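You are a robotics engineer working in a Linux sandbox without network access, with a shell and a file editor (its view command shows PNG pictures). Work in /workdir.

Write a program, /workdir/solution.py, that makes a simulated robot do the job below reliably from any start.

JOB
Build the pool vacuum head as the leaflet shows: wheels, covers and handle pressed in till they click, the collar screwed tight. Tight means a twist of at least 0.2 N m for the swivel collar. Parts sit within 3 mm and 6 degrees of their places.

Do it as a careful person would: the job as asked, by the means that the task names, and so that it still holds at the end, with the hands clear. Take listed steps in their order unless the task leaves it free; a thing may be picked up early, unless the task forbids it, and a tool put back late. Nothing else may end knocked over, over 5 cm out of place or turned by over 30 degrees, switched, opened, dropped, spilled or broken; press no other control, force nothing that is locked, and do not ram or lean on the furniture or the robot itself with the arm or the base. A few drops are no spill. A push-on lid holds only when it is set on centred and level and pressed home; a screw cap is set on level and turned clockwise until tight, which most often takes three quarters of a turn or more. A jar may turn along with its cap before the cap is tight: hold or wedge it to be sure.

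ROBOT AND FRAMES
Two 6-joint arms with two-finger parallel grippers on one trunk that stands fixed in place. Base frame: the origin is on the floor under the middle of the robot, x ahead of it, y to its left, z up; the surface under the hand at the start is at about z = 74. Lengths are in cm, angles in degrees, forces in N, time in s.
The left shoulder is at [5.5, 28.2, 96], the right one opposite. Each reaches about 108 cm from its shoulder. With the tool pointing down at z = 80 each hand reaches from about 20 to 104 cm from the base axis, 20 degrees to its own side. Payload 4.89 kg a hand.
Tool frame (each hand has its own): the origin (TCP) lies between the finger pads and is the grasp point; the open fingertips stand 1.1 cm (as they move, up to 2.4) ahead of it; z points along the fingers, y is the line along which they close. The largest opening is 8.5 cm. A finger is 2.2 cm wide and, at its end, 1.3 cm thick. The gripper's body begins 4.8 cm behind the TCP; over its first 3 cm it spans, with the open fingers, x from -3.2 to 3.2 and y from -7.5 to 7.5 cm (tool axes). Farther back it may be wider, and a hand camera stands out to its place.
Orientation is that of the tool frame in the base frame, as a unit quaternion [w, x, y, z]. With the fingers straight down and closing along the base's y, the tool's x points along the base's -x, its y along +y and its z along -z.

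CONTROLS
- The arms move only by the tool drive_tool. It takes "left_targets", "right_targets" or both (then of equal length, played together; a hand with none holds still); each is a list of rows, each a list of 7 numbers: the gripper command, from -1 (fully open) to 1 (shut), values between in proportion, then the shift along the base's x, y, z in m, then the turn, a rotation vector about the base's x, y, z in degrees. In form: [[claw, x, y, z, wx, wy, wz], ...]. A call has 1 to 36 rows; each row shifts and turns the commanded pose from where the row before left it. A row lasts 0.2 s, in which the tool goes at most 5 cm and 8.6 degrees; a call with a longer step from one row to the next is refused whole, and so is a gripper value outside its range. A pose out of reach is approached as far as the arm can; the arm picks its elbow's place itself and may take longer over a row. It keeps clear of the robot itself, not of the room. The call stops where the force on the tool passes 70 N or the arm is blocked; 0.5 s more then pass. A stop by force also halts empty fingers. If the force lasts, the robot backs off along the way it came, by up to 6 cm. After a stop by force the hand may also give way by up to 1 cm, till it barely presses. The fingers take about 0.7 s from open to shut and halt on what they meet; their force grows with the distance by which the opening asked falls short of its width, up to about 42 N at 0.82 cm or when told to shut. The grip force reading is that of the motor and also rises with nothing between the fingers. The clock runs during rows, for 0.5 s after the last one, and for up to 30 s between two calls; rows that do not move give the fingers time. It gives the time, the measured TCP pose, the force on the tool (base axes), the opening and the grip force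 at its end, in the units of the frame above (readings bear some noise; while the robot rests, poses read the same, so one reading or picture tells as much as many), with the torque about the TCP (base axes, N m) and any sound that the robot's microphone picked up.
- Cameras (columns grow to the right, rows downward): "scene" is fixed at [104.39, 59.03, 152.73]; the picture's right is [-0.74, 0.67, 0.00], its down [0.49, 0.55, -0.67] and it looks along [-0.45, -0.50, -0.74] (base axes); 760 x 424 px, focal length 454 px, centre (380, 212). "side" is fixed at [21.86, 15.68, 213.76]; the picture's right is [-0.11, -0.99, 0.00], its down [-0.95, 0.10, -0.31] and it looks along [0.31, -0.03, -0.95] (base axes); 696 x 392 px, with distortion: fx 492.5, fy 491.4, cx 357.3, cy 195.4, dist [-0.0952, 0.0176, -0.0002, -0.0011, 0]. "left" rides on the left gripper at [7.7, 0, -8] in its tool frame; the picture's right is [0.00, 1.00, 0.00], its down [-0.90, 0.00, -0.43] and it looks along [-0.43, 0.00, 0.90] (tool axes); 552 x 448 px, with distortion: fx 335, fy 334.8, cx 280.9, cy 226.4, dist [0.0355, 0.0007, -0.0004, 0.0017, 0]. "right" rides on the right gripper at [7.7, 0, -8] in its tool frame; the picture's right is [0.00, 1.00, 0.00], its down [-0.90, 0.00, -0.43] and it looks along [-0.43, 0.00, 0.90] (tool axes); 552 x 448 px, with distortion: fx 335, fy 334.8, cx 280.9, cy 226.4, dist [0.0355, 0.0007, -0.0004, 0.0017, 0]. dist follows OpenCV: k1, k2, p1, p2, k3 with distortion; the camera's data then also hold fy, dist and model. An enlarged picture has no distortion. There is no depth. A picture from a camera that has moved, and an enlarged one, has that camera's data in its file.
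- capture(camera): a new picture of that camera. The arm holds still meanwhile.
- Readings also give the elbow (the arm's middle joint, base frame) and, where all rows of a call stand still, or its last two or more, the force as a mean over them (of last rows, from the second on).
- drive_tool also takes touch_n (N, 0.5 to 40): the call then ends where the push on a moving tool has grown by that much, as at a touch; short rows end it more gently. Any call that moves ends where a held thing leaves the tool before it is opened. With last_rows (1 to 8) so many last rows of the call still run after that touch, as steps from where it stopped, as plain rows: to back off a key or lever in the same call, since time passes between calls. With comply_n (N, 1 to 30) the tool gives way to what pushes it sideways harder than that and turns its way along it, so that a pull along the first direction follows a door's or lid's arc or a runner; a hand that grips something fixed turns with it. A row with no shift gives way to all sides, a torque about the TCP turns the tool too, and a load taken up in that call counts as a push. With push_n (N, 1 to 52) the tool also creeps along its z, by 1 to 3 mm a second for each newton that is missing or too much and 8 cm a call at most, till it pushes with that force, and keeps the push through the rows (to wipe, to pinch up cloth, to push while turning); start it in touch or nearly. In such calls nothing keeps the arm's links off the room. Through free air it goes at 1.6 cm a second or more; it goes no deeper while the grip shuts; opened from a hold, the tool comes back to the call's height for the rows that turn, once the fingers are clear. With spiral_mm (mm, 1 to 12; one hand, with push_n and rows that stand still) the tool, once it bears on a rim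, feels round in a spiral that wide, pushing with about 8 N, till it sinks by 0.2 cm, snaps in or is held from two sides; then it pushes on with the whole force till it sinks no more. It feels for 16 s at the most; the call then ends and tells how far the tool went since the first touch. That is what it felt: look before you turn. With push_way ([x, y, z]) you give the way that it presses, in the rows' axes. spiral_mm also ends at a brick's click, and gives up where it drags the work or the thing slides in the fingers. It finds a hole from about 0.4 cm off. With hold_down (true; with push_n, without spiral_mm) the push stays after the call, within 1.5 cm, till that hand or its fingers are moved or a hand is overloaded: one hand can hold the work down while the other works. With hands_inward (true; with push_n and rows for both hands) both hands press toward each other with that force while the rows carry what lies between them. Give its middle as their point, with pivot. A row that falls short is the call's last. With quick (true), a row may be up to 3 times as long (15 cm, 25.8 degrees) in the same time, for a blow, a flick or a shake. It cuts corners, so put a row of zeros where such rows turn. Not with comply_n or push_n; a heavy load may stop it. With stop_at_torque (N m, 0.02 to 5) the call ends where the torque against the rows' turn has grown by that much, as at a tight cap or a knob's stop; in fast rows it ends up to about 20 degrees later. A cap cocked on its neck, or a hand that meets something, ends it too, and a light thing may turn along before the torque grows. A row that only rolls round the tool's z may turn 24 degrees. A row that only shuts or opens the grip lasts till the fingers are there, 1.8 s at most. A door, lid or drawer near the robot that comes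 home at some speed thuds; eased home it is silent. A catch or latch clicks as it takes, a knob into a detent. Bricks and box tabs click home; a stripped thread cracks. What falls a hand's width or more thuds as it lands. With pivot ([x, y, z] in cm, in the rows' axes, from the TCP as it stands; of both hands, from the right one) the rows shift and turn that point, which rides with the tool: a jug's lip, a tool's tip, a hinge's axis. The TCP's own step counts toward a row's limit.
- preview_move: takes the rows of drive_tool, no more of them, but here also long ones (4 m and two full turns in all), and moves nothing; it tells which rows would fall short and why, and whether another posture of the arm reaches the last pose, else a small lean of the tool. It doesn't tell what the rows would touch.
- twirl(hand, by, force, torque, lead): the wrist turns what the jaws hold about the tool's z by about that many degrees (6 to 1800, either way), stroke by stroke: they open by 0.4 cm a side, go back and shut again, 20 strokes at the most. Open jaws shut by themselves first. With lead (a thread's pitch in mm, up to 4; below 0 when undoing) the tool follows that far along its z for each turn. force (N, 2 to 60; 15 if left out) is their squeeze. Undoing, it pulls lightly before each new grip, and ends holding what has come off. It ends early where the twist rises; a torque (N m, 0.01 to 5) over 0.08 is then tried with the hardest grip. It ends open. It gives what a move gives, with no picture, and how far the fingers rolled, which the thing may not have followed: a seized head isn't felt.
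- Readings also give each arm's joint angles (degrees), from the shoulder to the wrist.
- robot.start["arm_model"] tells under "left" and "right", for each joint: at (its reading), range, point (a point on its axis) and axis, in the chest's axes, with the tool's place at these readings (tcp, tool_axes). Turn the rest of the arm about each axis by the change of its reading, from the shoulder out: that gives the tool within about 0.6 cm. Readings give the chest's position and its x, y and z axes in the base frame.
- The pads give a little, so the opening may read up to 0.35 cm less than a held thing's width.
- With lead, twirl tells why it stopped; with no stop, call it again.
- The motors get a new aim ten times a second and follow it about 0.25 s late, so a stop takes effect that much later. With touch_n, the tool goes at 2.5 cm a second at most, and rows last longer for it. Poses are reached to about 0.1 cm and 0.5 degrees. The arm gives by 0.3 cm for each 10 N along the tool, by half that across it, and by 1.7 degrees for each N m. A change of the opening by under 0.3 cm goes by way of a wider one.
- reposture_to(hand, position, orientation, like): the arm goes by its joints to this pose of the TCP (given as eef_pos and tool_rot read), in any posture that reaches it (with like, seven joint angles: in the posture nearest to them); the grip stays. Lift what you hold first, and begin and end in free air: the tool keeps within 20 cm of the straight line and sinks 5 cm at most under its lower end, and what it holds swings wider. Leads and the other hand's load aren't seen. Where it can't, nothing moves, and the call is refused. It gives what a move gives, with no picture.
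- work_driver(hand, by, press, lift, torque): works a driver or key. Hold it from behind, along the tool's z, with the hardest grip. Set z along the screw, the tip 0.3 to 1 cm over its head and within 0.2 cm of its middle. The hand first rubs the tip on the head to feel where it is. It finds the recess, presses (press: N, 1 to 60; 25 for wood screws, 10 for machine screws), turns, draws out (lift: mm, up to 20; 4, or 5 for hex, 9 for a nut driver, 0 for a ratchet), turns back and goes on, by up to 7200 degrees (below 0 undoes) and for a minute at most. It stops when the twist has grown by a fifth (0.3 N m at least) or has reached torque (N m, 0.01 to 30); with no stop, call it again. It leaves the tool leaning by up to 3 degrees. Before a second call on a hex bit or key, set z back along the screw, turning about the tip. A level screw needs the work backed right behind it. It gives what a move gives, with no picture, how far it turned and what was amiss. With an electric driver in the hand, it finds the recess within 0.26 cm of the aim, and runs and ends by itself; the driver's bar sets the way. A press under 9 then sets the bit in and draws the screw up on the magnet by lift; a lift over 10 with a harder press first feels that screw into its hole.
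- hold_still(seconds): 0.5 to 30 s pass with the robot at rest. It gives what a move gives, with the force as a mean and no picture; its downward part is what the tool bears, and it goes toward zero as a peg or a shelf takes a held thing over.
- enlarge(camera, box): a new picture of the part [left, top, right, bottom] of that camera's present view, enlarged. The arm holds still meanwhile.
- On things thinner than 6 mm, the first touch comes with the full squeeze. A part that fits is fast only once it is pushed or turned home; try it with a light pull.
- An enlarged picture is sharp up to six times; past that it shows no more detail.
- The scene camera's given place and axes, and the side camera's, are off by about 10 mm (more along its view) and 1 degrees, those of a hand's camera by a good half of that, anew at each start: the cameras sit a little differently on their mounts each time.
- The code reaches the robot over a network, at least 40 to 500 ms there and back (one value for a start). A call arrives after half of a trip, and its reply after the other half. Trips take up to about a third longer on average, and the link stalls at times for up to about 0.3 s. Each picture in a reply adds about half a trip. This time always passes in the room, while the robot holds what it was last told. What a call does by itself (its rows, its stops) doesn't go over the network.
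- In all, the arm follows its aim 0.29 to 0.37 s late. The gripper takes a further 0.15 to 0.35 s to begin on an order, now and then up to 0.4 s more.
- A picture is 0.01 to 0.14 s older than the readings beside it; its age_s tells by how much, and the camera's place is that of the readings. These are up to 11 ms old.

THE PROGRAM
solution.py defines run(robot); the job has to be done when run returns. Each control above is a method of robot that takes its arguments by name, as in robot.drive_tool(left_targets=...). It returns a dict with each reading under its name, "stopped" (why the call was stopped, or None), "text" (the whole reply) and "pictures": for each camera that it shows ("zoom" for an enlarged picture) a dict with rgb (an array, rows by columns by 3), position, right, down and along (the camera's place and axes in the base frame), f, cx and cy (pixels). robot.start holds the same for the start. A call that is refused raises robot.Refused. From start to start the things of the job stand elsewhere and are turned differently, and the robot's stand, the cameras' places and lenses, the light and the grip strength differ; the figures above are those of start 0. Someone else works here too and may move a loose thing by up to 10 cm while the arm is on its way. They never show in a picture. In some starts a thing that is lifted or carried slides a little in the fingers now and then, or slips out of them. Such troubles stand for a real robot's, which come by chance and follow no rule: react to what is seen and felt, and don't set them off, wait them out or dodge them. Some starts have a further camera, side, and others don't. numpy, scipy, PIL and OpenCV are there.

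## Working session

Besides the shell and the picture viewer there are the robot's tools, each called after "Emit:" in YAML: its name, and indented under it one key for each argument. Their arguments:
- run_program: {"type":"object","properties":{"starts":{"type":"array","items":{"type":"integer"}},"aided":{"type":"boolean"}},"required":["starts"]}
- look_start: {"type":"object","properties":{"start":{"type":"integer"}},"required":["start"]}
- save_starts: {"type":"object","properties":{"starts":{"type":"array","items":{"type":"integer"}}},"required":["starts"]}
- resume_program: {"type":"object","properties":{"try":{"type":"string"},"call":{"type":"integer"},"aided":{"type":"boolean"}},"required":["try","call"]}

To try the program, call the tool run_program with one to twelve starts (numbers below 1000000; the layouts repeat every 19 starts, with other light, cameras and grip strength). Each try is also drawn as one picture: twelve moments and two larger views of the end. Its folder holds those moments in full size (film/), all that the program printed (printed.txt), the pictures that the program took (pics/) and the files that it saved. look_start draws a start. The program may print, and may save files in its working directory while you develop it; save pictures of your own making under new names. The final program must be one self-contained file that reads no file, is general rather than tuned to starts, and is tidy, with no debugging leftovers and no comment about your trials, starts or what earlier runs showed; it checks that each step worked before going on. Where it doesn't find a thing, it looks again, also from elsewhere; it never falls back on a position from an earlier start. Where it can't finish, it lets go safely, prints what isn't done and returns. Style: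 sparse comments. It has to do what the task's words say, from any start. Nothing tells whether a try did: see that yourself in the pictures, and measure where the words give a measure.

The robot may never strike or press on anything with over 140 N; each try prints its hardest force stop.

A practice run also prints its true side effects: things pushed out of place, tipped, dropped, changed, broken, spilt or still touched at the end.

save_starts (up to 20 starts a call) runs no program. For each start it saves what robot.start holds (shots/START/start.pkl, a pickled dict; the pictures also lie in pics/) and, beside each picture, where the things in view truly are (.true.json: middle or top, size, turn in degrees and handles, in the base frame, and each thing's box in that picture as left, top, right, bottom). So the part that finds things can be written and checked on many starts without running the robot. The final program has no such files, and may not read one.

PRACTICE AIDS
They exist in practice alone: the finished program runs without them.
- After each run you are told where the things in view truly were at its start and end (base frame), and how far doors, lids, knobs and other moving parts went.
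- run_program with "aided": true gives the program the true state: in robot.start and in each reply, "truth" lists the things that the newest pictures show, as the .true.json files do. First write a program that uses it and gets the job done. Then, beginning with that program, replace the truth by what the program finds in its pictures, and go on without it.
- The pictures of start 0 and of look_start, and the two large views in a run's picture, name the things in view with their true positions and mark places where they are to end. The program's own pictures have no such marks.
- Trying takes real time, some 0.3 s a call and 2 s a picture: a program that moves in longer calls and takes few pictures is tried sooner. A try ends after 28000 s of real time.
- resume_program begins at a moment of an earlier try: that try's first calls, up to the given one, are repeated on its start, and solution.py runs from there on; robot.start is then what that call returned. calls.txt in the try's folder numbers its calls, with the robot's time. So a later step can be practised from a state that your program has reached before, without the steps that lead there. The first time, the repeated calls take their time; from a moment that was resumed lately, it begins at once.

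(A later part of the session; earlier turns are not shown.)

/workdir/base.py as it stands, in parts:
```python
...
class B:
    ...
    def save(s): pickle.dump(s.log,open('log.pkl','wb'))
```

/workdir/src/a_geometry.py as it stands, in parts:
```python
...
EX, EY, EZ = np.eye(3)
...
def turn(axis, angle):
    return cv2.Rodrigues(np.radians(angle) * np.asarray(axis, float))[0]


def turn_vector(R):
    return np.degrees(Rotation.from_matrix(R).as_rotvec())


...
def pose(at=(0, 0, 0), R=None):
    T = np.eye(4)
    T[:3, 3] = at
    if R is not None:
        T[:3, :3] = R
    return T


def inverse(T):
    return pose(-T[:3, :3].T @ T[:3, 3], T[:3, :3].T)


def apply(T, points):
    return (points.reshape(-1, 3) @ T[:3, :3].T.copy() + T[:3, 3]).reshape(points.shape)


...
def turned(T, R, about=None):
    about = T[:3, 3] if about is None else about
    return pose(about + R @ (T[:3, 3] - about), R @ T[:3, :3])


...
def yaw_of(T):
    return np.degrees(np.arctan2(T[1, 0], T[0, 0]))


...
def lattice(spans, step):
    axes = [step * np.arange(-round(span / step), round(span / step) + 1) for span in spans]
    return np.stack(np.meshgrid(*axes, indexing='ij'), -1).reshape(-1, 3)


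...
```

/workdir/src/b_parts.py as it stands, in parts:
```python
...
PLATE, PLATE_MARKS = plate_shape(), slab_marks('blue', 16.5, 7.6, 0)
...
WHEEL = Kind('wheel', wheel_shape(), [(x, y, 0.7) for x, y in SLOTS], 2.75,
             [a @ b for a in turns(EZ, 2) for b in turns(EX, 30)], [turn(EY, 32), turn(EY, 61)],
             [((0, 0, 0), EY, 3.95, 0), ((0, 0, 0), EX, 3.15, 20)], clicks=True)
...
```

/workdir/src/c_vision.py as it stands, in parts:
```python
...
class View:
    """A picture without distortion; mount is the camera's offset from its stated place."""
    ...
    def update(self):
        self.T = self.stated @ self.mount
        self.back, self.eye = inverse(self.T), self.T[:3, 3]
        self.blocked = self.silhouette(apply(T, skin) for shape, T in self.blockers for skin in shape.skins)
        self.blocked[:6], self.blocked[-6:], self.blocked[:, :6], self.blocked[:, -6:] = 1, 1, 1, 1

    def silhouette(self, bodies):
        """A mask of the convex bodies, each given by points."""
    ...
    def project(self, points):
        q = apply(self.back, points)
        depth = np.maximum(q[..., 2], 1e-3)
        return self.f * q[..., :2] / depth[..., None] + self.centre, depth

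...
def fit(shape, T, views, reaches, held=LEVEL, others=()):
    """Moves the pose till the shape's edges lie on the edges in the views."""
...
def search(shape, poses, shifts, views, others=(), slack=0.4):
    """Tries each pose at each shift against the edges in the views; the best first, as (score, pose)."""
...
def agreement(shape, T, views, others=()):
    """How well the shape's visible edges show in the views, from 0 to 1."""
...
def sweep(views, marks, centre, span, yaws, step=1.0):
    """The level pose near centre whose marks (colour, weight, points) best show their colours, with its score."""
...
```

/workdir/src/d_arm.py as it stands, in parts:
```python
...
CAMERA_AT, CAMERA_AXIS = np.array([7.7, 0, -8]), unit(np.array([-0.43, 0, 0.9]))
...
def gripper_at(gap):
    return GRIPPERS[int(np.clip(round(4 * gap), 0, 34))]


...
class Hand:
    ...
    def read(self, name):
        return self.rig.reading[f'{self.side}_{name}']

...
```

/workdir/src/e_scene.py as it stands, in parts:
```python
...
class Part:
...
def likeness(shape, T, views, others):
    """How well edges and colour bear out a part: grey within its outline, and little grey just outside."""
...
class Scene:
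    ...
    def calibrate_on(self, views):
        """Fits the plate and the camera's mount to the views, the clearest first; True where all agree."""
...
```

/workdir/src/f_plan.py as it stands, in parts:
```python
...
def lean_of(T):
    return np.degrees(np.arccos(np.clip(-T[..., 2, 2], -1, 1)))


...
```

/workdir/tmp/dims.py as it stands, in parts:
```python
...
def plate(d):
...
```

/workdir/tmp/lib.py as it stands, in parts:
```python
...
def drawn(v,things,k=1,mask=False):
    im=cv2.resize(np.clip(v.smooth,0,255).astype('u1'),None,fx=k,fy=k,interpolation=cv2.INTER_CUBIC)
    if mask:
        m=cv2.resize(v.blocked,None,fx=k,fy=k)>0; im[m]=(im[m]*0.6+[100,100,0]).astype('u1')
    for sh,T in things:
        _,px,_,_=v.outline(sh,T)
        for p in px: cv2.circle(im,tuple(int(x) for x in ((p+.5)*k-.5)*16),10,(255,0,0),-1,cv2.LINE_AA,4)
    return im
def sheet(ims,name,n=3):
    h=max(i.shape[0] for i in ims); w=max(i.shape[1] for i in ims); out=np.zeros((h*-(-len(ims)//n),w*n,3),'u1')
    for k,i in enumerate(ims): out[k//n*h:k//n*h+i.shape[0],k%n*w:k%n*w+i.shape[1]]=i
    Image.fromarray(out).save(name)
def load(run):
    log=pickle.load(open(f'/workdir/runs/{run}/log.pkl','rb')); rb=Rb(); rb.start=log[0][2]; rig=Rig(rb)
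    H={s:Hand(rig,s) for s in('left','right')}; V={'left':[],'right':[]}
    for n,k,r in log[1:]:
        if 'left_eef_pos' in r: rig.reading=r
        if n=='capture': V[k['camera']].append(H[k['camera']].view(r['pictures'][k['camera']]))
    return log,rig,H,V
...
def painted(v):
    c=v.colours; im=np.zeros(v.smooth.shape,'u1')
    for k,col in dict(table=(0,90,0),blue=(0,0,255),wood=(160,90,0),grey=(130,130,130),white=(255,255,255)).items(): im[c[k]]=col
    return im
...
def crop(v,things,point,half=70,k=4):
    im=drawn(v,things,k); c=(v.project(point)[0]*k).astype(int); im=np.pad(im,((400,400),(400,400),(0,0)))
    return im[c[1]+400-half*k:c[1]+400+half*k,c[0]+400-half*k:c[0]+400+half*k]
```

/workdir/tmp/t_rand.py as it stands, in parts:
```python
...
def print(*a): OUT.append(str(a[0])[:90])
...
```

```bash
cd /workdir && sed -n 1500,1740p solution.py
```

```text
            _, target = Planner(scene, hand).placing(part.kind, inverse(part.T), hand.width, goal)
            if target is None:
                raise Trouble('this grasp does not reach the seat')
            target = inverse(scene.plate) @ target
            highest = max(apply(T, shape.skin)[:, 2].max() for shape, T in [(PLATE, scene.plate)] + scene.on_plate())
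            hover = above(scene.plate @ target, highest + 0.7 - part.kind.shape.lowest(scene.plate @ target))
            hover = hover @ inverse(part.T)
            if np.linalg.norm((hover - hand.T)[:2]) < 0.6:
                hand.go(hover, 1.5)
            else:
                self.travel(hand, hover)
            view = self.look(hand)
            if not hand.holds:
                raise Trouble('it slipped out')
            bias = self.see_plate(view, [(part.kind.shape, hand.T @ part.T)])
            if bias is None:
                self.relocate_plate(hand)
                continue
            self.see_held(hand, view, bias)
            goal = scene.plate @ target @ inverse(part.T)
            if np.linalg.norm((goal - hand.T)[:3, :3]) < 0.15:
                return goal
        raise Trouble('it could not be lined up with its seat')

    def press(self, hand):
        """Presses ever harder till the part clicks."""
        for force in (10, 20, 30):
            if 'snap' in hand.heard or not hand.holds:
                break
            hand.follow([above(hand.aim, -z) for z in np.arange(0.1, 0.9 + force / 25, 0.1)], touch_n=force)

    def insert(self, hand, seat):
        kind = hand.part.kind
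        for _ in range(4):
            goal = self.line_up(hand, seat)
            hand.heard = ''
            if hand.go(above(goal, kind.rise + 0.4), 0.5, touch_n=TOUCH):
                continue
            high = self.lower(hand, goal, kind.rise + 0.4, 0.14, 0.6)
            if kind.clicks and -0.6 < high < 0.9:
                self.press(hand)
            if 'snap' in hand.heard:
                return
            if not hand.holds:
                raise Trouble('it slipped out')
            if not kind.clicks and -0.3 < high < 0.17:
                return
            self.back_off(hand, goal[2, 3] + kind.rise + 0.6 - hand.T[2, 3])
        self.scene.loosen(self.scene.unfastened(seat))
        raise Trouble('it would not go in')

    def mount(self, plan, seat):
        self.pick(plan)
        self.insert(plan.hand, seat)
        self.scene.fitted.append(Part(plan.part.kind, seat))
        self.let_go(plan.hand)
        self.inspect(plan.hand, seat)

    def hold_plate(self, hand, beside):
        rest = Planner(self.scene, hand, beside=beside).rest_on_plate()
        if rest is None:
            raise Trouble('the other hand finds no hold on the plate')
        hand.opening = 0
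        self.move(hand, above(rest, 5), beside=beside)
        if not -0.5 < self.lower(hand, rest, 5, 0.25, 0.8) < 0.5:
            raise Trouble('the other hand missed the plate')
        hand.drive([np.zeros(6)] * 6, push_n=HOLD_DOWN, push_way=[0, 0, -1], hold_down=True)

    def screw(self, hand, grasp):
        """Turns the collar, with the grasp given in the plate's frame; True where the twist rose as it should."""
        self.see_plate(self.look(hand))
        goal = self.scene.plate @ grasp
        hand.go(above(goal, 4.5), 2)
        if self.lower(hand, goal, 4.5, 0.3) > 0.2:
            raise Trouble('the fingers met something on the way down')
        stopped, _ = hand.twirl(by=1200, force=25, torque=TORQUE, lead=PITCH)
        return 'torque' in str(stopped)

    def collar_height(self, hand, collar):
        scene = self.scene
        view, bias = self.view_of_seat(hand, collar.T)
        others, heights = scene.on_plate([collar]), np.arange(COLLAR_TIGHT - 0.2, COLLAR_SET_ON + 0.3, 0.05)
        scores = [agreement(COLLAR.shape, scene.plate @ pose((*BOSS, z + bias)), [view], others) for z in heights]
        return heights[np.argmax(scores)]

    def tighten(self):
        """Screws the collar home while the other hand keeps the plate from turning along."""
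        scene = self.scene
        collar = next(part for part in scene.fitted if part.kind is COLLAR)
        boss, ends = (scene.plate @ collar.T)[:3, 3], apply(scene.plate, np.array([15 * EX, -15 * EX]))
        beside = [(TWIRLING, above(scene.plate, z), 1.0) for z in (0, LIFT)]
        first = self.nearer_hand(boss)
        for hand, other in sorted(itertools.permutations(self.hands), key=lambda pair: pair[0] is not first):
            planner = Planner(scene, hand, [collar])
            goal = planner.over_collar(collar)
            if (goal is not None and TWIRLING.room(scene.plate, planner.movable) > 1
                    and Planner(scene, other, beside=beside).rest_on_plate() is not None):
                break
        else:
            if not self.relay(scene.loose, first, [boss, *ends]):
                raise Trouble('there is no room for it')
            return
        grasp = inverse(scene.plate) @ goal
        hand.opening = COLLAR.grips[0][2] + RELEASE
        self.travel(hand, above(goal, LIFT))
        self.inspect(hand, collar.T)
        self.travel(hand, above(scene.plate @ grasp, LIFT))
        try:
            self.hold_plate(other, beside)
            resisted = self.screw(hand, grasp)
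        finally:
            for each in (other, hand):
                if each.T[2, 3] < scene.table + 10:
                    self.back_off(each, LIFT)
            self.move(other, self.home(other), beside=beside)
        collar.T = pose((*BOSS, self.collar_height(hand, collar)))
        self.tight = resisted and collar.T[2, 3] < COLLAR_TIGHT + 0.27
        if not self.tight:
            raise Trouble('the collar is not tight yet')

    # ---- deciding

    def cheapest(self, parts, goal_for, ignored=(), margin=ROOMY):
        best = None
        for part in parts:
            goal = goal_for(part)
            for hand in sorted(self.hands, key=lambda hand: np.linalg.norm(hand.base - part.T[:3, 3])):
                change = 3 * (hand is not self.rig.mover)
                limit = best.cost - change if best else np.inf
                plan = Planner(self.scene, hand, [part, *ignored]).plan(part, goal, limit, margin)
                best = plan._replace(cost=plan.cost + change) if plan else best
        return best

    def relay(self, parts, fitter, away_from=(), margin=ROOMY):
        """Sets one of the parts down elsewhere, within the fitter's reach; False where none can be taken."""
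        goals = {part: table_goal(self.scene, part, fitter, [part.T[:3, 3], *away_from]) for part in parts}
        plan = self.cheapest(parts, goals.get, margin=margin)
        if plan:
            self.pick(plan)
            self.set_down(plan.hand, goals[plan.part])
        return bool(plan)

    def make_room(self, parts, goal_for, seat_place):
        """Moves a neighbour that keeps one of the parts from its goal; False where there is none."""
        for part in parts:
            places = [part.T[:3, 3], seat_place]
            near = [other for other in self.scene.loose
                    if other is not part and np.linalg.norm(other.T[:3, 3] - places, axis=1).min() < 20]
            if near and self.cheapest([part], goal_for, near):
                for other in near[:]:
                    fewer = [each for each in near if each is not other]
                    near = fewer if fewer and self.cheapest([part], goal_for, fewer) else near
                if self.relay(near, self.nearer_hand(near[0].T[:3, 3]), places):
                    return True
        return False

    def advance(self, kind):
        """Fits one part of the kind, or else moves a part so that this can be done."""
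        scene = self.scene
        self.find_missing(kind)
        parts = [part for part in scene.loose if part.kind is kind]
        strays = [part for part in parts if PLATE.distance(apply(inverse(scene.plate), part.T[None, :3, 3]))[0] < 2
                  and kind.shape.lowest(part.T) > scene.table + 0.5]
        parts = strays[:1] or parts
        middle = pose(np.mean([part.T[:3, 3] for part in parts], 0))
        seat = (min if strays else max)(scene.open_seats(kind), key=lambda seat: apart(scene.plate @ seat, middle))
        goal, place = seat_goal(scene, seat, FITTING_LEAN), (scene.plate @ seat)[:3, 3]
        fitter = min(self.hands, key=lambda hand: np.linalg.norm(hand.base - place))
        if plan := self.cheapest(parts, lambda _: goal):
            self.mount(plan, seat)
        elif not (self.make_room(parts, lambda _: goal, place) or self.relay(parts, fitter)
                  or self.make_room(parts, lambda part: table_goal(scene, part, fitter, [part.T[:3, 3]]), place)
                  or any(self.relay(parts, fitter, margin=margin) for margin in (-0.1, -0.35, -0.6))):
            for part in [part for part in scene.loose if apart(part.T, parts[0].T) < 10]:
                scene.lose(part)
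            raise Trouble('there is no way to take hold of it')

    def recover(self):
        """Gets the hands empty and off the work, noting where a dropped part is to be sought."""
        for hand in self.hands:
            for _ in range(2):
                if hand.holds:
                    try:
                        self.set_down(hand, table_goal(self.scene, Part(hand.part.kind, hand.T), hand))
                    except Trouble as trouble:
                        print(f'setting down: {trouble}')
            if hand.holds:
                self.lower(hand, hand.aim, 0, 0.4, hand.T[2, 3] - self.scene.table)
            if hand.part:
                self.scene.leads.insert(0, (hand.lately @ hand.part.T)[:3, 3])
                hand.grip(max(hand.gap, hand.width) + RELEASE)
                hand.part = None
            if hand.T[2, 3] < self.scene.table + 12:
                self.back_off(hand, LIFT)

    def steps_left(self):
        """What is still to do, in the leaflet's order: (name, action, most tries)."""
        steps = []
        for kind in KINDS:
            if self.scene.open_seats(kind):
                advance = functools.partial(self.advance, kind)
                steps.append((f'fitting the {kind.name}', advance, 3 * len(kind.seats) + 7))
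            if kind is COLLAR and not self.tight:
                steps.append(('tightening the collar', self.tighten, 5))
        return steps

    def build(self):
        self.survey()
        tries = Counter()
        while steps := self.steps_left():
            name, act, most_tries = steps[0]
            tries[name] += 1
            if tries[name] > most_tries:
                raise Trouble(f'{name} failed too often')
            try:
                act()
            except SETBACKS as trouble:
                print(f'{name}: {trouble}')
                self.recover()

    def withdraw(self):
        self.recover()
        for hand in sorted(self.hands, key=lambda hand: hand is not self.rig.mover):
            self.park(hand)


def run(robot):
    job = Job(robot)
    for stage in (job.build, job.withdraw):
        try:
            stage()
        except SETBACKS as trouble:
            print(f'Stopped: {trouble}')
    left = [name for name, _, _ in job.steps_left()]
    print('Not done: ' + ', '.join(left) if left else 'The vacuum head is built.')
```

```bash
cd /workdir && ls runs/017_start1011 runs/017_start1011/pics | head -120; cut -c1-170 runs/017_start1011/calls.txt | head -150; cat tmp/lib.py; cat tmp/calls.py
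```

```text
runs/017_start1011:
calls.txt
film
film.png
pics
printed.txt
solution.py

runs/017_start1011/pics:
000_left.json
000_left.png
000_right.json
000_right.png
000_scene.json
000_scene.png
000_side.json
000_side.png
004_left.json
004_left.png
006_left.json
006_left.png
009_left.json
009_left.png
011_left.json
011_left.png
015_left.json
015_left.png
017_left.json
017_left.png
020_left.json
020_left.png
023_left.json
023_left.png
027_right.json
027_right.png
029_right.json
029_right.png
032_right.json
032_right.png
034_right.json
034_right.png
038_right.json
038_right.png
040_right.json
040_right.png
043_right.json
043_right.png
045_right.json
045_right.png
050_left.json
050_left.png
057_left.json
057_left.png
063_left.json
063_left.png
066_left.json
066_left.png
076_left.json
076_left.png
078_left.json
078_left.png
081_left.json
081_left.png
083_left.json
083_left.png
087_left.json
087_left.png
090_left.json
090_left.png
092_left.json
092_left.png
095_left.json
095_left.png
098_left.json
098_left.png
101_left.json
101_left.png
103_left.json
103_left.png
106_left.json
106_left.png
108_left.json
108_left.png
110_left.json
110_left.png
113_left.json
113_left.png
115_left.json
115_left.png
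117_left.json
117_left.png
120_left.json
120_left.png
122_left.json
122_left.png
124_left.json
124_left.png
128_left.json
128_left.png
130_left.json
130_left.png
133_left.json
133_left.png
135_left.json
135_left.png
138_left.json
138_left.png
141_left.json
141_left.png
143_left.json
143_left.png
145_left.json
145_left.png
151_left.json
151_left.png
153_left.json
153_left.png
156_left.json
156_left.png
158_left.json
1 3.1 s drive_tool
2 6.8 s drive_tool
3 7.2 s capture
4 11.1 s drive_tool
5 11.5 s capture
6 14.0 s drive_tool
7 14.4 s capture
8 18.3 s drive_tool
9 18.6 s capture
10 24.1 s drive_tool
11 26.2 s drive_tool
12 26.6 s capture
13 29.0 s drive_tool
14 29.4 s capture
15 31.9 s drive_tool
16 32.3 s capture
17 34.8 s drive_tool
18 35.2 s capture
19 37.9 s drive_tool
20 42.2 s drive_tool
21 42.6 s capture
22 46.5 s drive_tool
23 46.9 s capture
24 49.4 s drive_tool
25 49.8 s capture
26 53.7 s drive_tool
27 54.1 s capture
28 59.0 s drive_tool
29 61.2 s drive_tool
30 61.6 s capture
31 64.0 s drive_tool
32 64.4 s capture
33 66.7 s drive_tool
34 67.1 s capture
35 69.6 s drive_tool
36 70.0 s capture
37 85.9 s drive_tool
38 90.1 s drive_tool
39 90.6 s capture
40 92.7 s drive_tool
41 95.2 s drive_tool
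42 97.6 s drive_tool
43 101.6 s drive_tool
44 101.9 s capture
45 104.2 s drive_tool
46 110.4 s drive_tool
47 112.2 s drive_tool
48 114.1 s drive_tool
49 114.5 s capture
50 119.2 s drive_tool
51 119.6 s capture
52 121.7 s drive_tool
53 124.3 s drive_tool
54 126.7 s drive_tool
55 130.6 s drive_tool
56 132.5 s drive_tool
57 134.4 s drive_tool
58 137.4 s drive_tool
59 137.8 s capture
60 141.2 s drive_tool
61 141.6 s capture
62 146.7 s drive_tool
63 147.1 s capture
64 152.2 s drive_tool
65 152.7 s capture
66 154.9 s drive_tool
67 159.5 s drive_tool
68 159.9 s capture
69 163.4 s drive_tool
70 163.8 s capture
71 169.1 s drive_tool
72 169.5 s capture
73 172.8 s drive_tool
74 173.2 s capture
75 175.5 s drive_tool
76 179.4 s drive_tool
77 179.8 s capture
78 183.1 s drive_tool
79 183.5 s capture
80 188.7 s drive_tool
81 189.1 s capture
82 193.7 s drive_tool
83 194.1 s capture
84 198.6 s drive_tool
85 199.0 s capture
86 202.3 s drive_tool
87 202.7 s capture
88 207.8 s drive_tool
89 208.2 s capture
90 212.1 s drive_tool
91 212.4 s capture
92 216.9 s drive_tool
93 217.3 s capture
94 220.6 s drive_tool
95 221.0 s capture
96 226.2 s drive_tool
97 226.5 s capture
98 230.2 s drive_tool
99 230.6 s capture
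100 232.8 s drive_tool
101 236.8 s drive_tool
102 237.2 s capture
103 240.4 s drive_tool
104 240.8 s capture
105 246.0 s drive_tool
106 246.4 s capture
107 250.0 s drive_tool
108 250.4 s capture
109 252.7 s drive_tool
110 256.7 s drive_tool
111 257.1 s capture
112 260.4 s drive_tool
113 260.8 s capture
114 266.0 s drive_tool
115 266.4 s capture
116 270.4 s drive_tool
117 270.8 s capture
118 272.9 s drive_tool
119 275.4 s drive_tool
120 277.9 s drive_tool
121 281.9 s drive_tool
122 282.3 s capture
123 287.1 s drive_tool
124 287.5 s capture
125 291.0 s drive_tool
126 291.3 s capture
127 297.8 s drive_tool
128 298.2 s capture
129 301.1 s drive_tool
130 304.9 s drive_tool
131 306.5 s drive_tool
132 308.4 s drive_tool
133 310.6 s drive_tool
134 310.9 s capture
135 313.0 s drive_tool
136 315.5 s drive_tool
137 318.1 s drive_tool
138 324.0 s drive_tool
139 324.5 s capture
140 327.0 s drive_tool
141 333.2 s drive_tool
142 334.9 s drive_tool
143 336.8 s drive_tool
144 337.2 s capture
145 341.3 s drive_tool
146 341.7 s capture
147 345.1 s drive_tool
148 345.4 s capture
149 350.6 s drive_tool
150 351.0 s capture
import pickle,json,time,glob,sys,os
from PIL import Image
for _f in sorted(glob.glob('/workdir/src/[a-y]_*.py')): exec(compile(open(_f).read(),_f,'exec'))
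def truth(s,cam='scene'):
    return json.load(open(f'/workdir/shots/{s%19}/pics/000_{cam}.true.json'))['things']
class Rb:
    Refused=RuntimeError
def start(s): return pickle.load(open(f'/workdir/shots/{s}/start.pkl','rb'))
def drawn(v,things,k=1,mask=False):
    im=cv2.resize(np.clip(v.smooth,0,255).astype('u1'),None,fx=k,fy=k,interpolation=cv2.INTER_CUBIC)
    if mask:
        m=cv2.resize(v.blocked,None,fx=k,fy=k)>0; im[m]=(im[m]*0.6+[100,100,0]).astype('u1')
    for sh,T in things:
        _,px,_,_=v.outline(sh,T)
        for p in px: cv2.circle(im,tuple(int(x) for x in ((p+.5)*k-.5)*16),10,(255,0,0),-1,cv2.LINE_AA,4)
    return im
def sheet(ims,name,n=3):
    h=max(i.shape[0] for i in ims); w=max(i.shape[1] for i in ims); out=np.zeros((h*-(-len(ims)//n),w*n,3),'u1')
    for k,i in enumerate(ims): out[k//n*h:k//n*h+i.shape[0],k%n*w:k%n*w+i.shape[1]]=i
    Image.fromarray(out).save(name)
def load(run):
    log=pickle.load(open(f'/workdir/runs/{run}/log.pkl','rb')); rb=Rb(); rb.start=log[0][2]; rig=Rig(rb)
    H={s:Hand(rig,s) for s in('left','right')}; V={'left':[],'right':[]}
    for n,k,r in log[1:]:
        if 'left_eef_pos' in r: rig.reading=r
        if n=='capture': V[k['camera']].append(H[k['camera']].view(r['pictures'][k['camera']]))
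    return log,rig,H,V
def calibrated(run):
    fn=f'/workdir/tmp/cal_{run}.pkl'; log,rig,H,V=load(run)
    if os.path.exists(fn): m,T=pickle.load(open(fn,'rb'))
    else:
        tr=[x for x in log[0][2]['truth'] if 'plate' in x['name']][0]; near=pose([*tr['centre'][:2],75.4],turn(EZ,tr['yaw']))
        for s in V: T=calibrate(PLATE,[plate_in(v,near) for v in V[s][:4]],V[s][:4])
        m={s:H[s].mount for s in H}; pickle.dump((m,T),open(fn,'wb'))
    for s in H:
        H[s].mount[:]=m[s]
        for v in V[s]: v.update()
    return log,rig,H,V,T
def painted(v):
    c=v.colours; im=np.zeros(v.smooth.shape,'u1')
    for k,col in dict(table=(0,90,0),blue=(0,0,255),wood=(160,90,0),grey=(130,130,130),white=(255,255,255)).items(): im[c[k]]=col
    return im
def DEBUG(*a): print(*[np.round(x,2) if isinstance(x,(np.ndarray,float,np.floating)) else x for x in a])
NAMES={'wheel':'wheel','weight':'weight','cover':'cover','swivel':'swivel','collar':'collar','handle':'handle'}
def compare(scene,things):
    out=[]
    for t in things:
        n=t['name'].split()[-1]
        if n not in NAMES: continue
        p=min(scene.loose,key=lambda p:np.linalg.norm(p.T[:3,3]-t['centre'])); d=p.T[:3,3]-t['centre']
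        per={'wheel':180,'weight':180,'cover':90,'handle':180}.get(n); dy=((yaw_of(p.T)-t['yaw']+per/2)%per-per/2) if per else 0
        ok=p.kind.name==n and np.linalg.norm(d)<.35 and abs(dy)<6
        out.append(f"{n}:{np.linalg.norm(d):.2f}/{dy:.0f}"+('' if ok else f' BAD({p.kind.name} {d.round(1)} tilt {angle_between(p.T[:3,2],EZ):.0f} true {t["tilt"]})'))
    print(' '.join(out))
np.set_printoptions(suppress=True,linewidth=200,legacy='1.25')

KN={k.name:k for k in KINDS}
def replay(run):
    """yields (index, hand, view, reply) for each capture, with final mounts"""
    log=pickle.load(open(f'/workdir/runs/{run}/log.pkl','rb')); st=pickle.load(open(f'/workdir/runs/{run}/state.pkl','rb'))
    rb=Rb(); rb.start=log[0][2]; rig=Rig(rb); H={s:Hand(rig,s) for s in('left','right')}
    for s in H: H[s].mount[:]=st['hands'][s]['mount']
    for i,(n,k,r) in enumerate(log):
        if 'left_eef_pos' in r: rig.reading=r
        if n=='capture' and k['camera'] in H: yield i,H[k['camera']],(lambda h=H[k['camera']],p=r['pictures'][k['camera']]:h.view(p)),r
def true_parts(r):
    return [(KN[t['name'].split()[-1]],pose(t['centre'],turn(EZ,t['yaw'])),t) for t in r.get('truth') or [] if t['name'].split()[-1] in KN]
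def crop(v,things,point,half=70,k=4):
    im=drawn(v,things,k); c=(v.project(point)[0]*k).astype(int); im=np.pad(im,((400,400),(400,400),(0,0)))
    return im[c[1]+400-half*k:c[1]+400+half*k,c[0]+400-half*k:c[0]+400+half*k]
import pickle,sys,numpy as np
run,a,b=sys.argv[1],int(sys.argv[2]),int(sys.argv[3])
log=pickle.load(open(f'/workdir/runs/{run}/log.pkl','rb'))
for i,(n,k,r) in list(enumerate(log))[a:b+1]:
    s='left' if 'left_targets' in k or k.get('hand')=='left' or k.get('camera')=='left' else 'right'
    if 'refused' in r: print(i,n,r); continue
    if 'left_eef_pos' not in r: print(i,n,k,[(t['name'].split()[-1],t['centre'],t['yaw'],t['tilt']) for t in r.get('truth') or [] if len(sys.argv)>4 and t['name'].split()[-1] in sys.argv[4]]); continue
    rows=np.array(k.get(s+'_targets',[[0]*7]))
    print(i,n[:5],s[0],len(rows),'claw %.2f'%rows[0,0],'d',(100*rows[:,1:4].sum(0)).round(1),{x:y for x,y in k.items() if 'targets' not in x} or '','t',r['t'],r[s+'_eef_pos'],'F',r[s+'_ft_force'],'gap',r[s+'_finger_gap'],r.get('heard') or '',(r['stopped'] or '')[:110])
```

```bash
cd /workdir && cat > tmp/sh1011.py <<'E'
from PIL import Image,ImageDraw
import sys,glob
run=sys.argv[1]; a,b=int(sys.argv[2]),int(sys.argv[3])
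fs=[f for f in sorted(glob.glob(f'runs/{run}/pics/*.png')) if a<=int(f.split('/')[-1].split('_')[0])<=b]
W,H=368,299;n=5
out=Image.new('RGB',(W*n,H*-(-len(fs)//n)))
for k,f in enumerate(fs):
    im=Image.open(f).convert('RGB').resize((W,H)); ImageDraw.Draw(im).text((3,3),f.split('/')[-1],fill=(255,0,0)); out.paste(im,(k%n*W,k//n*H))
out.save('tmp/sheet.png')
E
python3 tmp/sh1011.py 017_start1011 50 118
```

```text
(no output)
```

View /workdir/tmp/sheet.png

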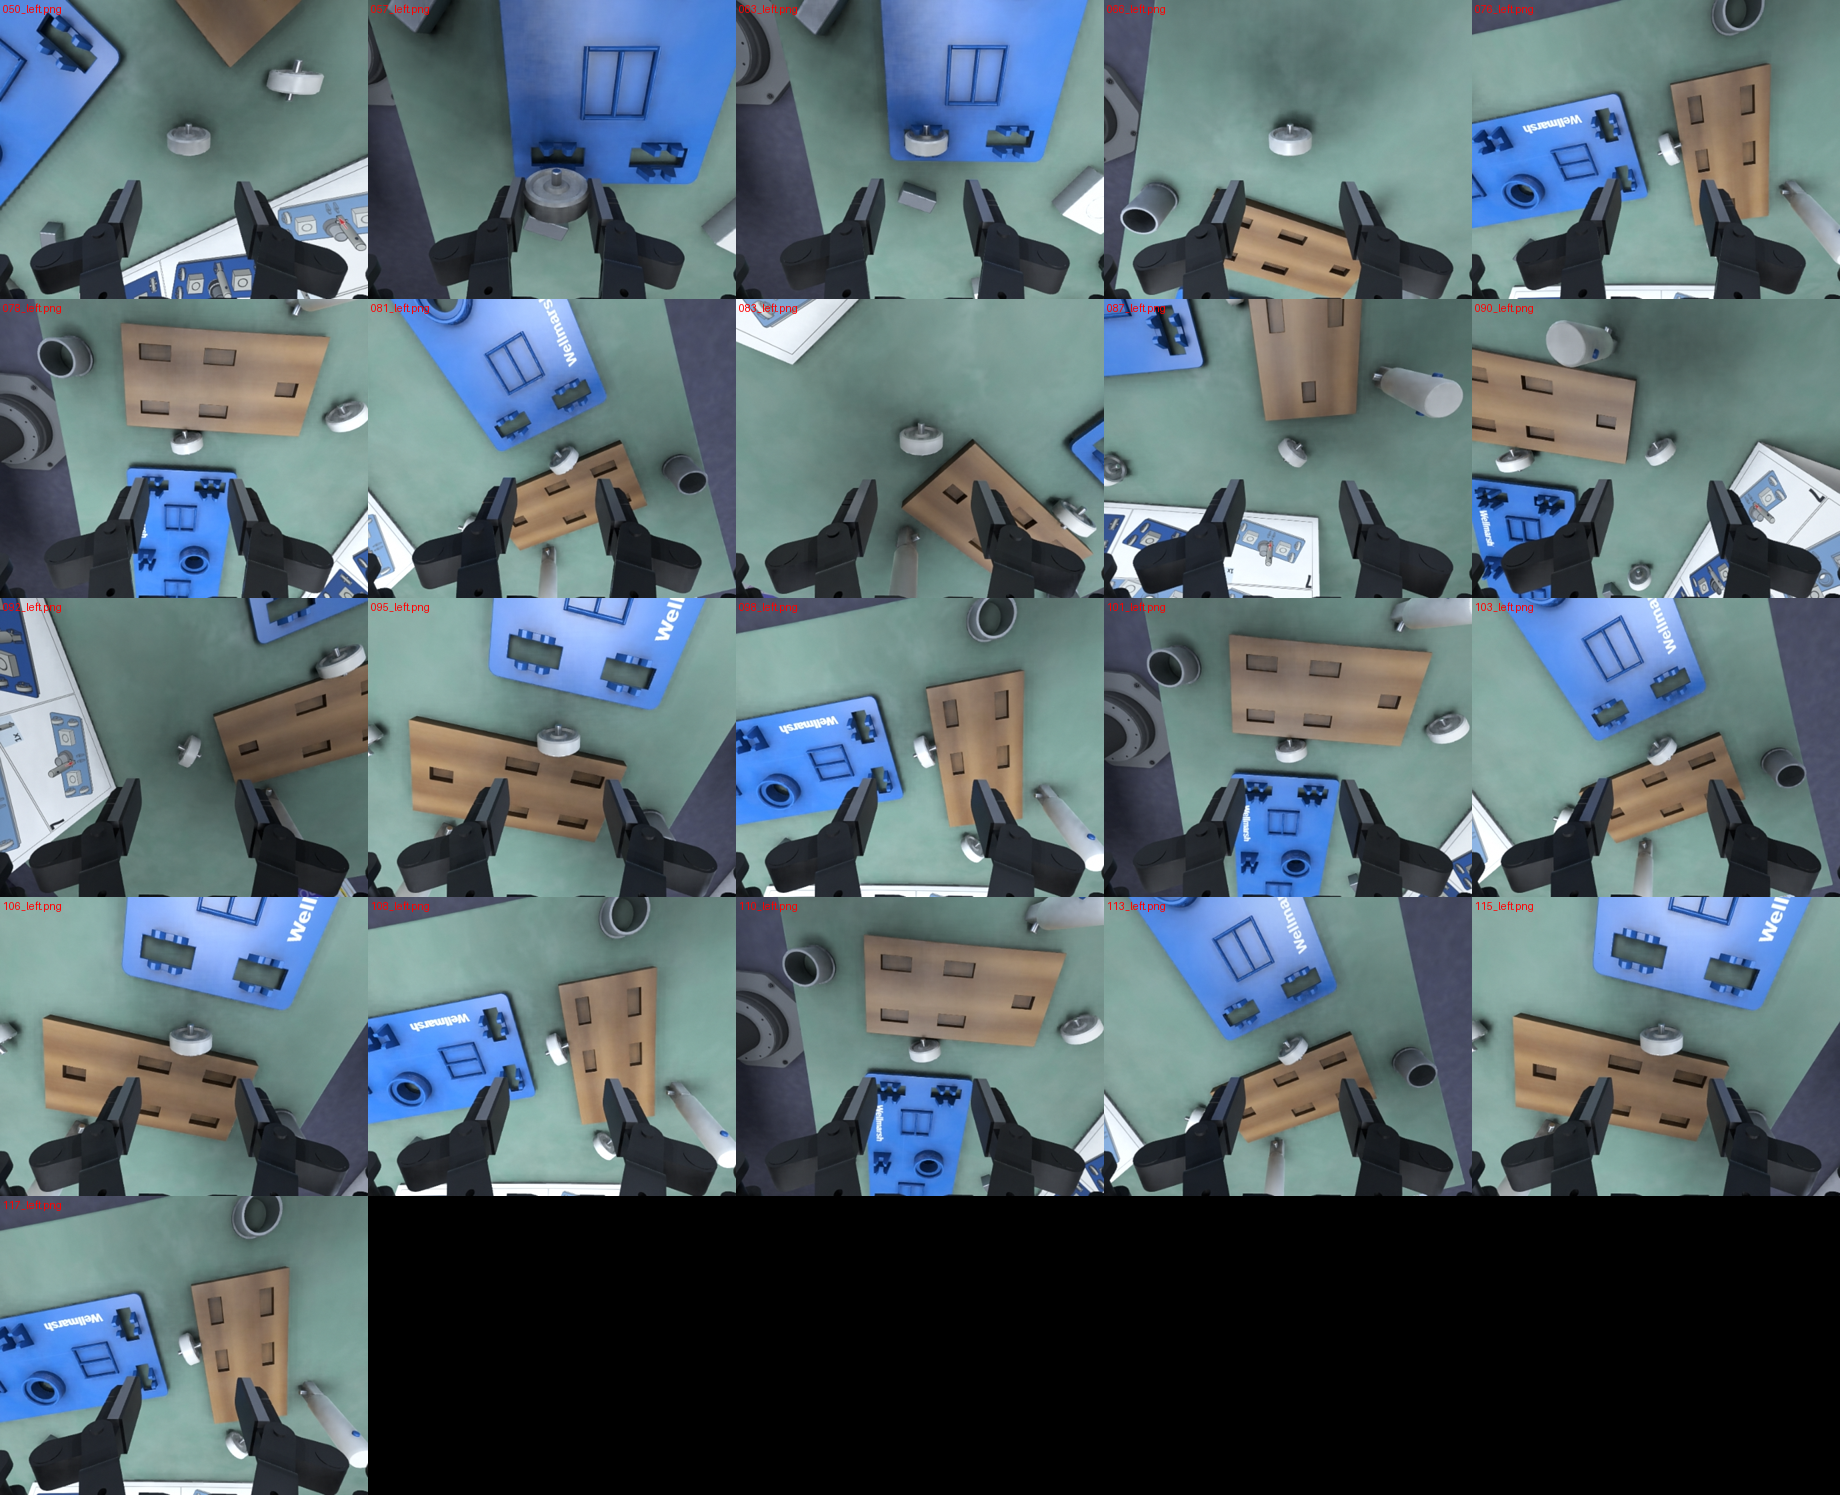

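```bash
cd /workdir && cat runs/017_start1011/pics/083_left.json; cat > tmp/i1.py <<'E'
exec(open('tmp/lib.py').read())
def vw(run,n,mount=np.eye(4)):
    f=glob.glob(f'runs/{run}/pics/{n:03d}_*.png')[0]; p=json.load(open(f[:-3]+'json')); p['rgb']=np.array(Image.open(f).convert('RGB'))
    return View(p,mount)
if __name__=='__main__':
    ims=[]
    for n in (50,83,95,106):
        v=vw('017_start1011',n); ims+=[drawn(v,[]),painted(v)]
    sheet(ims,'tmp/sheet.png',4)
E
python3 tmp/i1.py
```

```text
{"position": [98.69, 27.71, 93.76], "right": [-0.7358, -0.6771, 0.0008], "down": [-0.6109, 0.6644, 0.4305], "along": [-0.2921, 0.3164, -0.9026], "f": 335.0, "cx": 280.9, "cy": 226.4, "fy": 334.8, "dist": [0.0355, 0.0007, -0.0004, 0.0017, 0], "model": "radial", "age_s": 0.034}
```

View /workdir/tmp/sheet.png

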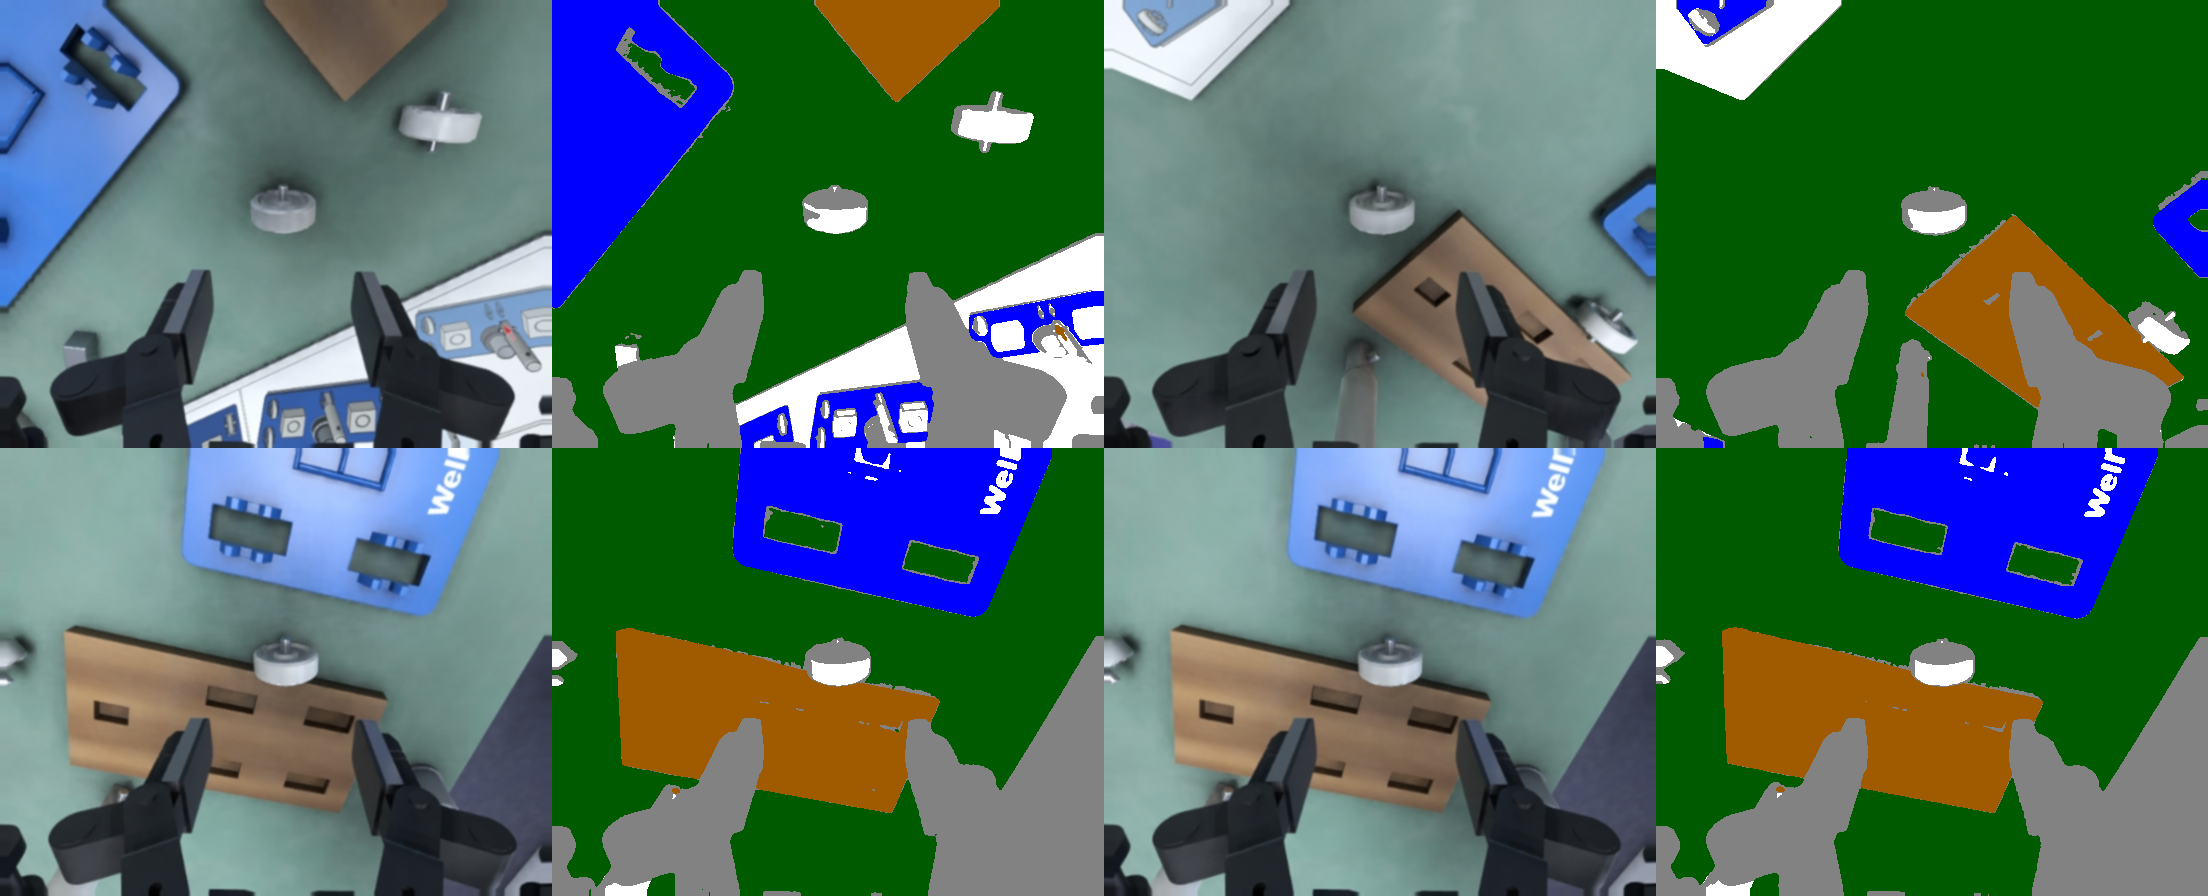

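```bash
cd /workdir && cat > tmp/i2.py <<'E'
exec(open('tmp/lib.py').read())
CAM=pose(CAMERA_AT,np.stack([EY,np.cross(CAMERA_AXIS,EY),CAMERA_AXIS],1))
def vw(run,n,mount,gap=8.5):
    f=glob.glob(f'runs/{run}/pics/{n:03d}_*.png')[0]; p=json.load(open(f[:-3]+'json')); p['rgb']=np.array(Image.open(f).convert('RGB'))
    v=View(p,mount); v.hand=v.stated@inverse(CAM); v.blockers=[(gripper_at(gap),v.hand)]; v.update(); return v
def nums(run,side): return [int(f.split('/')[-1][:3]) for f in sorted(glob.glob(f'runs/{run}/pics/*_{side}.png'))][1:]
def cal(run,side):
    m=np.eye(4); vs=[vw(run,n,m) for n in nums(run,side)[:4]]
    sc=Scene(); sc.plate,s=sweep(vs,PLATE_MARKS,np.array([65,0,75.4]),50,range(0,180,5))
    ok=sc.calibrate_on(vs)
    print(side,ok,[round(agreement(PLATE,sc.plate,[v]),2) for v in vs],m[:3,3].round(2),turn_vector(m[:3,:3]).round(2),sc.plate[:3,3].round(2),round(yaw_of(sc.plate),2))
    return m,sc
if __name__=='__main__':
    run='017_start1011'
    m,sc=cal(run,'left'); cal(run,'right')
    ims=[]
    for n in (50,66,83,95,106):
        v=vw(run,n,m,5.75)
        # wheel guess: under the hand
        c=v.hand[:3,3].copy(); c[2]=sc.table+2
        part=Part(WHEEL,pose(c,turn(EZ,yaw_of(v.hand))))
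        print(n,v.hand[:3,3].round(2),lean_of(v.hand).round(1))
        poses=[turned(part.T,turn(EZ,y)) for y in range(-30,31,10)]
        s,T=search(WHEEL.shape,poses,lattice((1.2,1.2,0),.2),[v])[0]
        T=fit(WHEEL.shape,T,[v],(.3,.2,.12))
        print('   ',round(s,2),T[:3,3].round(2),'agr',round(agreement(WHEEL.shape,T,[v]),2),'like',round(likeness(WHEEL.shape,T,[v],[]),2))
        ims.append(crop(v,[(WHEEL.shape,T)],T[:3,3],55,4))
    sheet(ims,'tmp/sheet.png',5)
E
python3 tmp/i2.py
```

```text
calibrated 4 [75.63  8.05 75.38] -89.11 [ 0.1   0.12 -1.49] [0.75 0.   0.63 0.8 ]
calibrated 2 [75.64  8.06 73.91] -89.19 [ 0.02 -0.4  -0.19] [0.75 0.2  0.19 0.73]
calibrated 4 [75.63  8.05 75.38] -89.11 [ 0.1   0.12 -1.49] [0.75 0.   0.64 0.8 ]
left False [0.75, 0.0, 0.64, 0.8] [ 0.1   0.12 -1.49] [-0.16 -0.38 -0.38] [75.63  8.05 75.38] -89.11
calibrated 4 [75.55  8.06 75.42] -88.77 [-0.03  0.37 -1.15] [0.77 0.75 0.64 0.77]
right True [0.77, 0.75, 0.64, 0.77] [-0.03  0.37 -1.15] [ 0.06 -0.12  0.02] [75.55  8.06 75.42] -88.77
50 [91.82 23.55 85.79] 0.0
    0.0 [90.62 22.35 75.98] agr 0.0 like 0.0
66 [73.42 50.9  85.9 ] 0.3
    0.0 [72.22 49.7  75.98] agr 0.0 like 0.0
83 [93.47 33.37 85.76] 0.1
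    0.0 [92.27 32.17 75.98] agr 0.0 like 0.0
95 [75.86 28.95 85.84] 0.3
    0.0 [74.66 27.75 75.98] agr 0.0 like 0.0
106 [75.87 28.86 85.96] 0.2
    0.0 [74.67 27.66 75.98] agr 0.0 like 0.0
```

View /workdir/tmp/sheet.png

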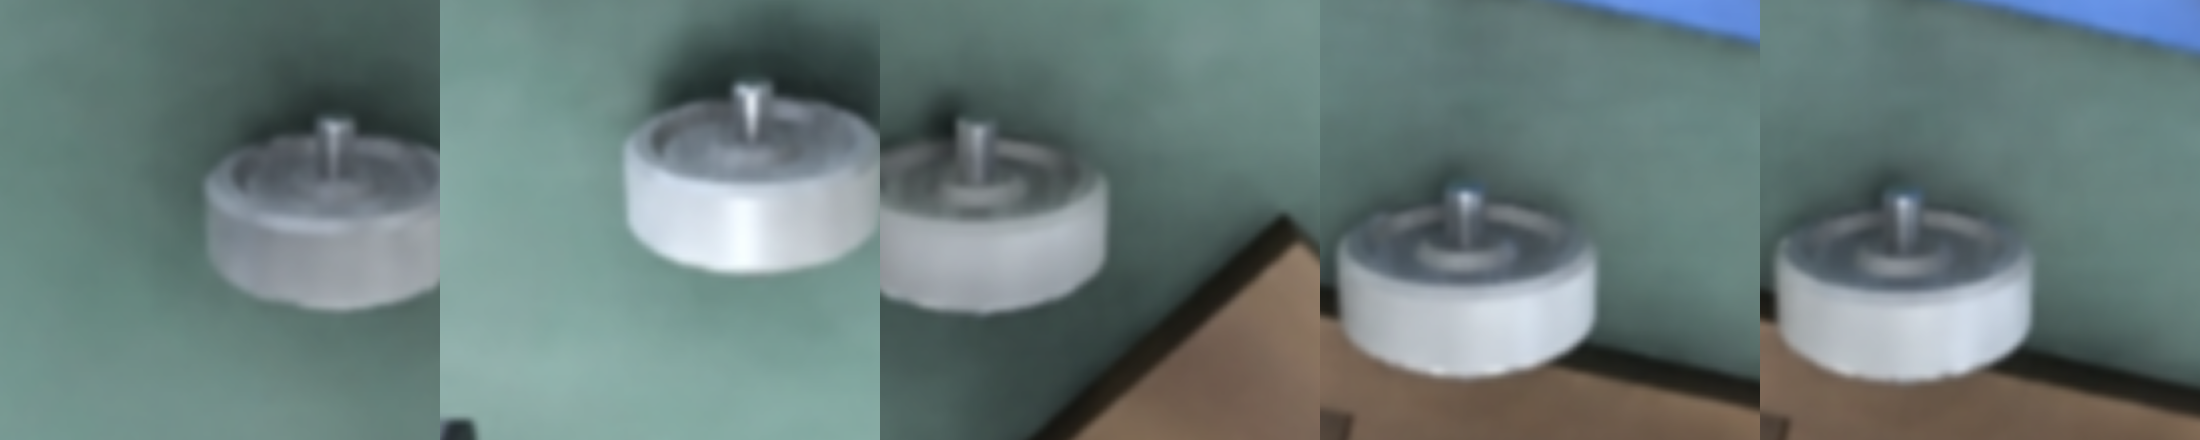

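```bash
cd /workdir && cat > tmp/i3.py <<'E'
exec(open('tmp/i2.py').read().split("if __name__")[0])
run='017_start1011'
m,sc=cal(run,'left')
ims=[]
for n in (50,83,95):
    v=vw(run,n,m,5.75); g=gripper_at(5.75)
    print(n,'blocked share',v.blocked.mean().round(2))
    for s,sk in zip(g.solids,g.skins):
        px,d=v.project(apply(v.hand,sk)); print('   ',s.T[:3,3].round(1),'max depth',d.max().round(2),'n>2',(d>2).sum(),'share',v.silhouette([apply(v.hand,sk)]).mean().round(2))
    ims.append(drawn(v,[],1,True))
sheet(ims,'tmp/sheet.png',3)
E
python3 tmp/i3.py
```

```text
calibrated 4 [75.63  8.05 75.38] -89.11 [ 0.1   0.12 -1.49] [0.75 0.   0.63 0.8 ]
calibrated 2 [75.64  8.06 73.91] -89.19 [ 0.02 -0.4  -0.19] [0.75 0.2  0.19 0.73]
calibrated 4 [75.63  8.05 75.38] -89.11 [ 0.1   0.12 -1.49] [0.75 0.   0.64 0.8 ]
left False [0.75, 0.0, 0.64, 0.8] [ 0.1   0.12 -1.49] [-0.16 -0.38 -0.38] [75.63  8.05 75.38] -89.11
50 blocked share 0.75
    [ 0.  -3.6  0.1] max depth 14.32 n>2 12 share 0.03
    [ 0.  -4.6 -2.7] max depth 11.48 n>2 18 share 0.08
    [0.  3.6 0.1] max depth 14.27 n>2 12 share 0.03
    [ 0.   4.6 -2.7] max depth 11.42 n>2 18 share 0.08
    [ 0.  -5.9 -6.6] max depth 9.71 n>2 34 share 0.04
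    [ 0.   5.9 -6.6] max depth 9.63 n>2 34 share 0.04
    [ 0.   0.  -7.8] max depth 9.13 n>2 48 share 0.18
    [  0.   0. -15.] max depth 4.97 n>2 25 share 0.0
    [ -4.    0.  -10.2] max depth 7.31 n>2 23 share 0.0
    [ 6.7  0.  -9.7] max depth 4.26 n>2 10 share 0.71
83 blocked share 0.75
    [ 0.  -3.6  0.1] max depth 14.32 n>2 12 share 0.03
    [ 0.  -4.6 -2.7] max depth 11.48 n>2 18 share 0.08
    [0.  3.6 0.1] max depth 14.27 n>2 12 share 0.03
    [ 0.   4.6 -2.7] max depth 11.42 n>2 18 share 0.08
    [ 0.  -5.9 -6.6] max depth 9.71 n>2 34 share 0.04
    [ 0.   5.9 -6.6] max depth 9.63 n>2 34 share 0.04
    [ 0.   0.  -7.8] max depth 9.13 n>2 48 share 0.18
    [  0.   0. -15.] max depth 4.97 n>2 25 share 0.0
    [ -4.    0.  -10.2] max depth 7.31 n>2 23 share 0.0
    [ 6.7  0.  -9.7] max depth 4.26 n>2 10 share 0.71
95 blocked share 0.75
    [ 0.  -3.6  0.1] max depth 14.32 n>2 12 share 0.03
    [ 0.  -4.6 -2.7] max depth 11.48 n>2 18 share 0.08
    [0.  3.6 0.1] max depth 14.27 n>2 12 share 0.03
    [ 0.   4.6 -2.7] max depth 11.42 n>2 18 share 0.08
    [ 0.  -5.9 -6.6] max depth 9.71 n>2 34 share 0.04
    [ 0.   5.9 -6.6] max depth 9.63 n>2 34 share 0.04
    [ 0.   0.  -7.8] max depth 9.13 n>2 48 share 0.18
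    [  0.   0. -15.] max depth 4.97 n>2 25 share 0.0
    [ -4.    0.  -10.2] max depth 7.31 n>2 23 share 0.0
    [ 6.7  0.  -9.7] max depth 4.26 n>2 10 share 0.71
```

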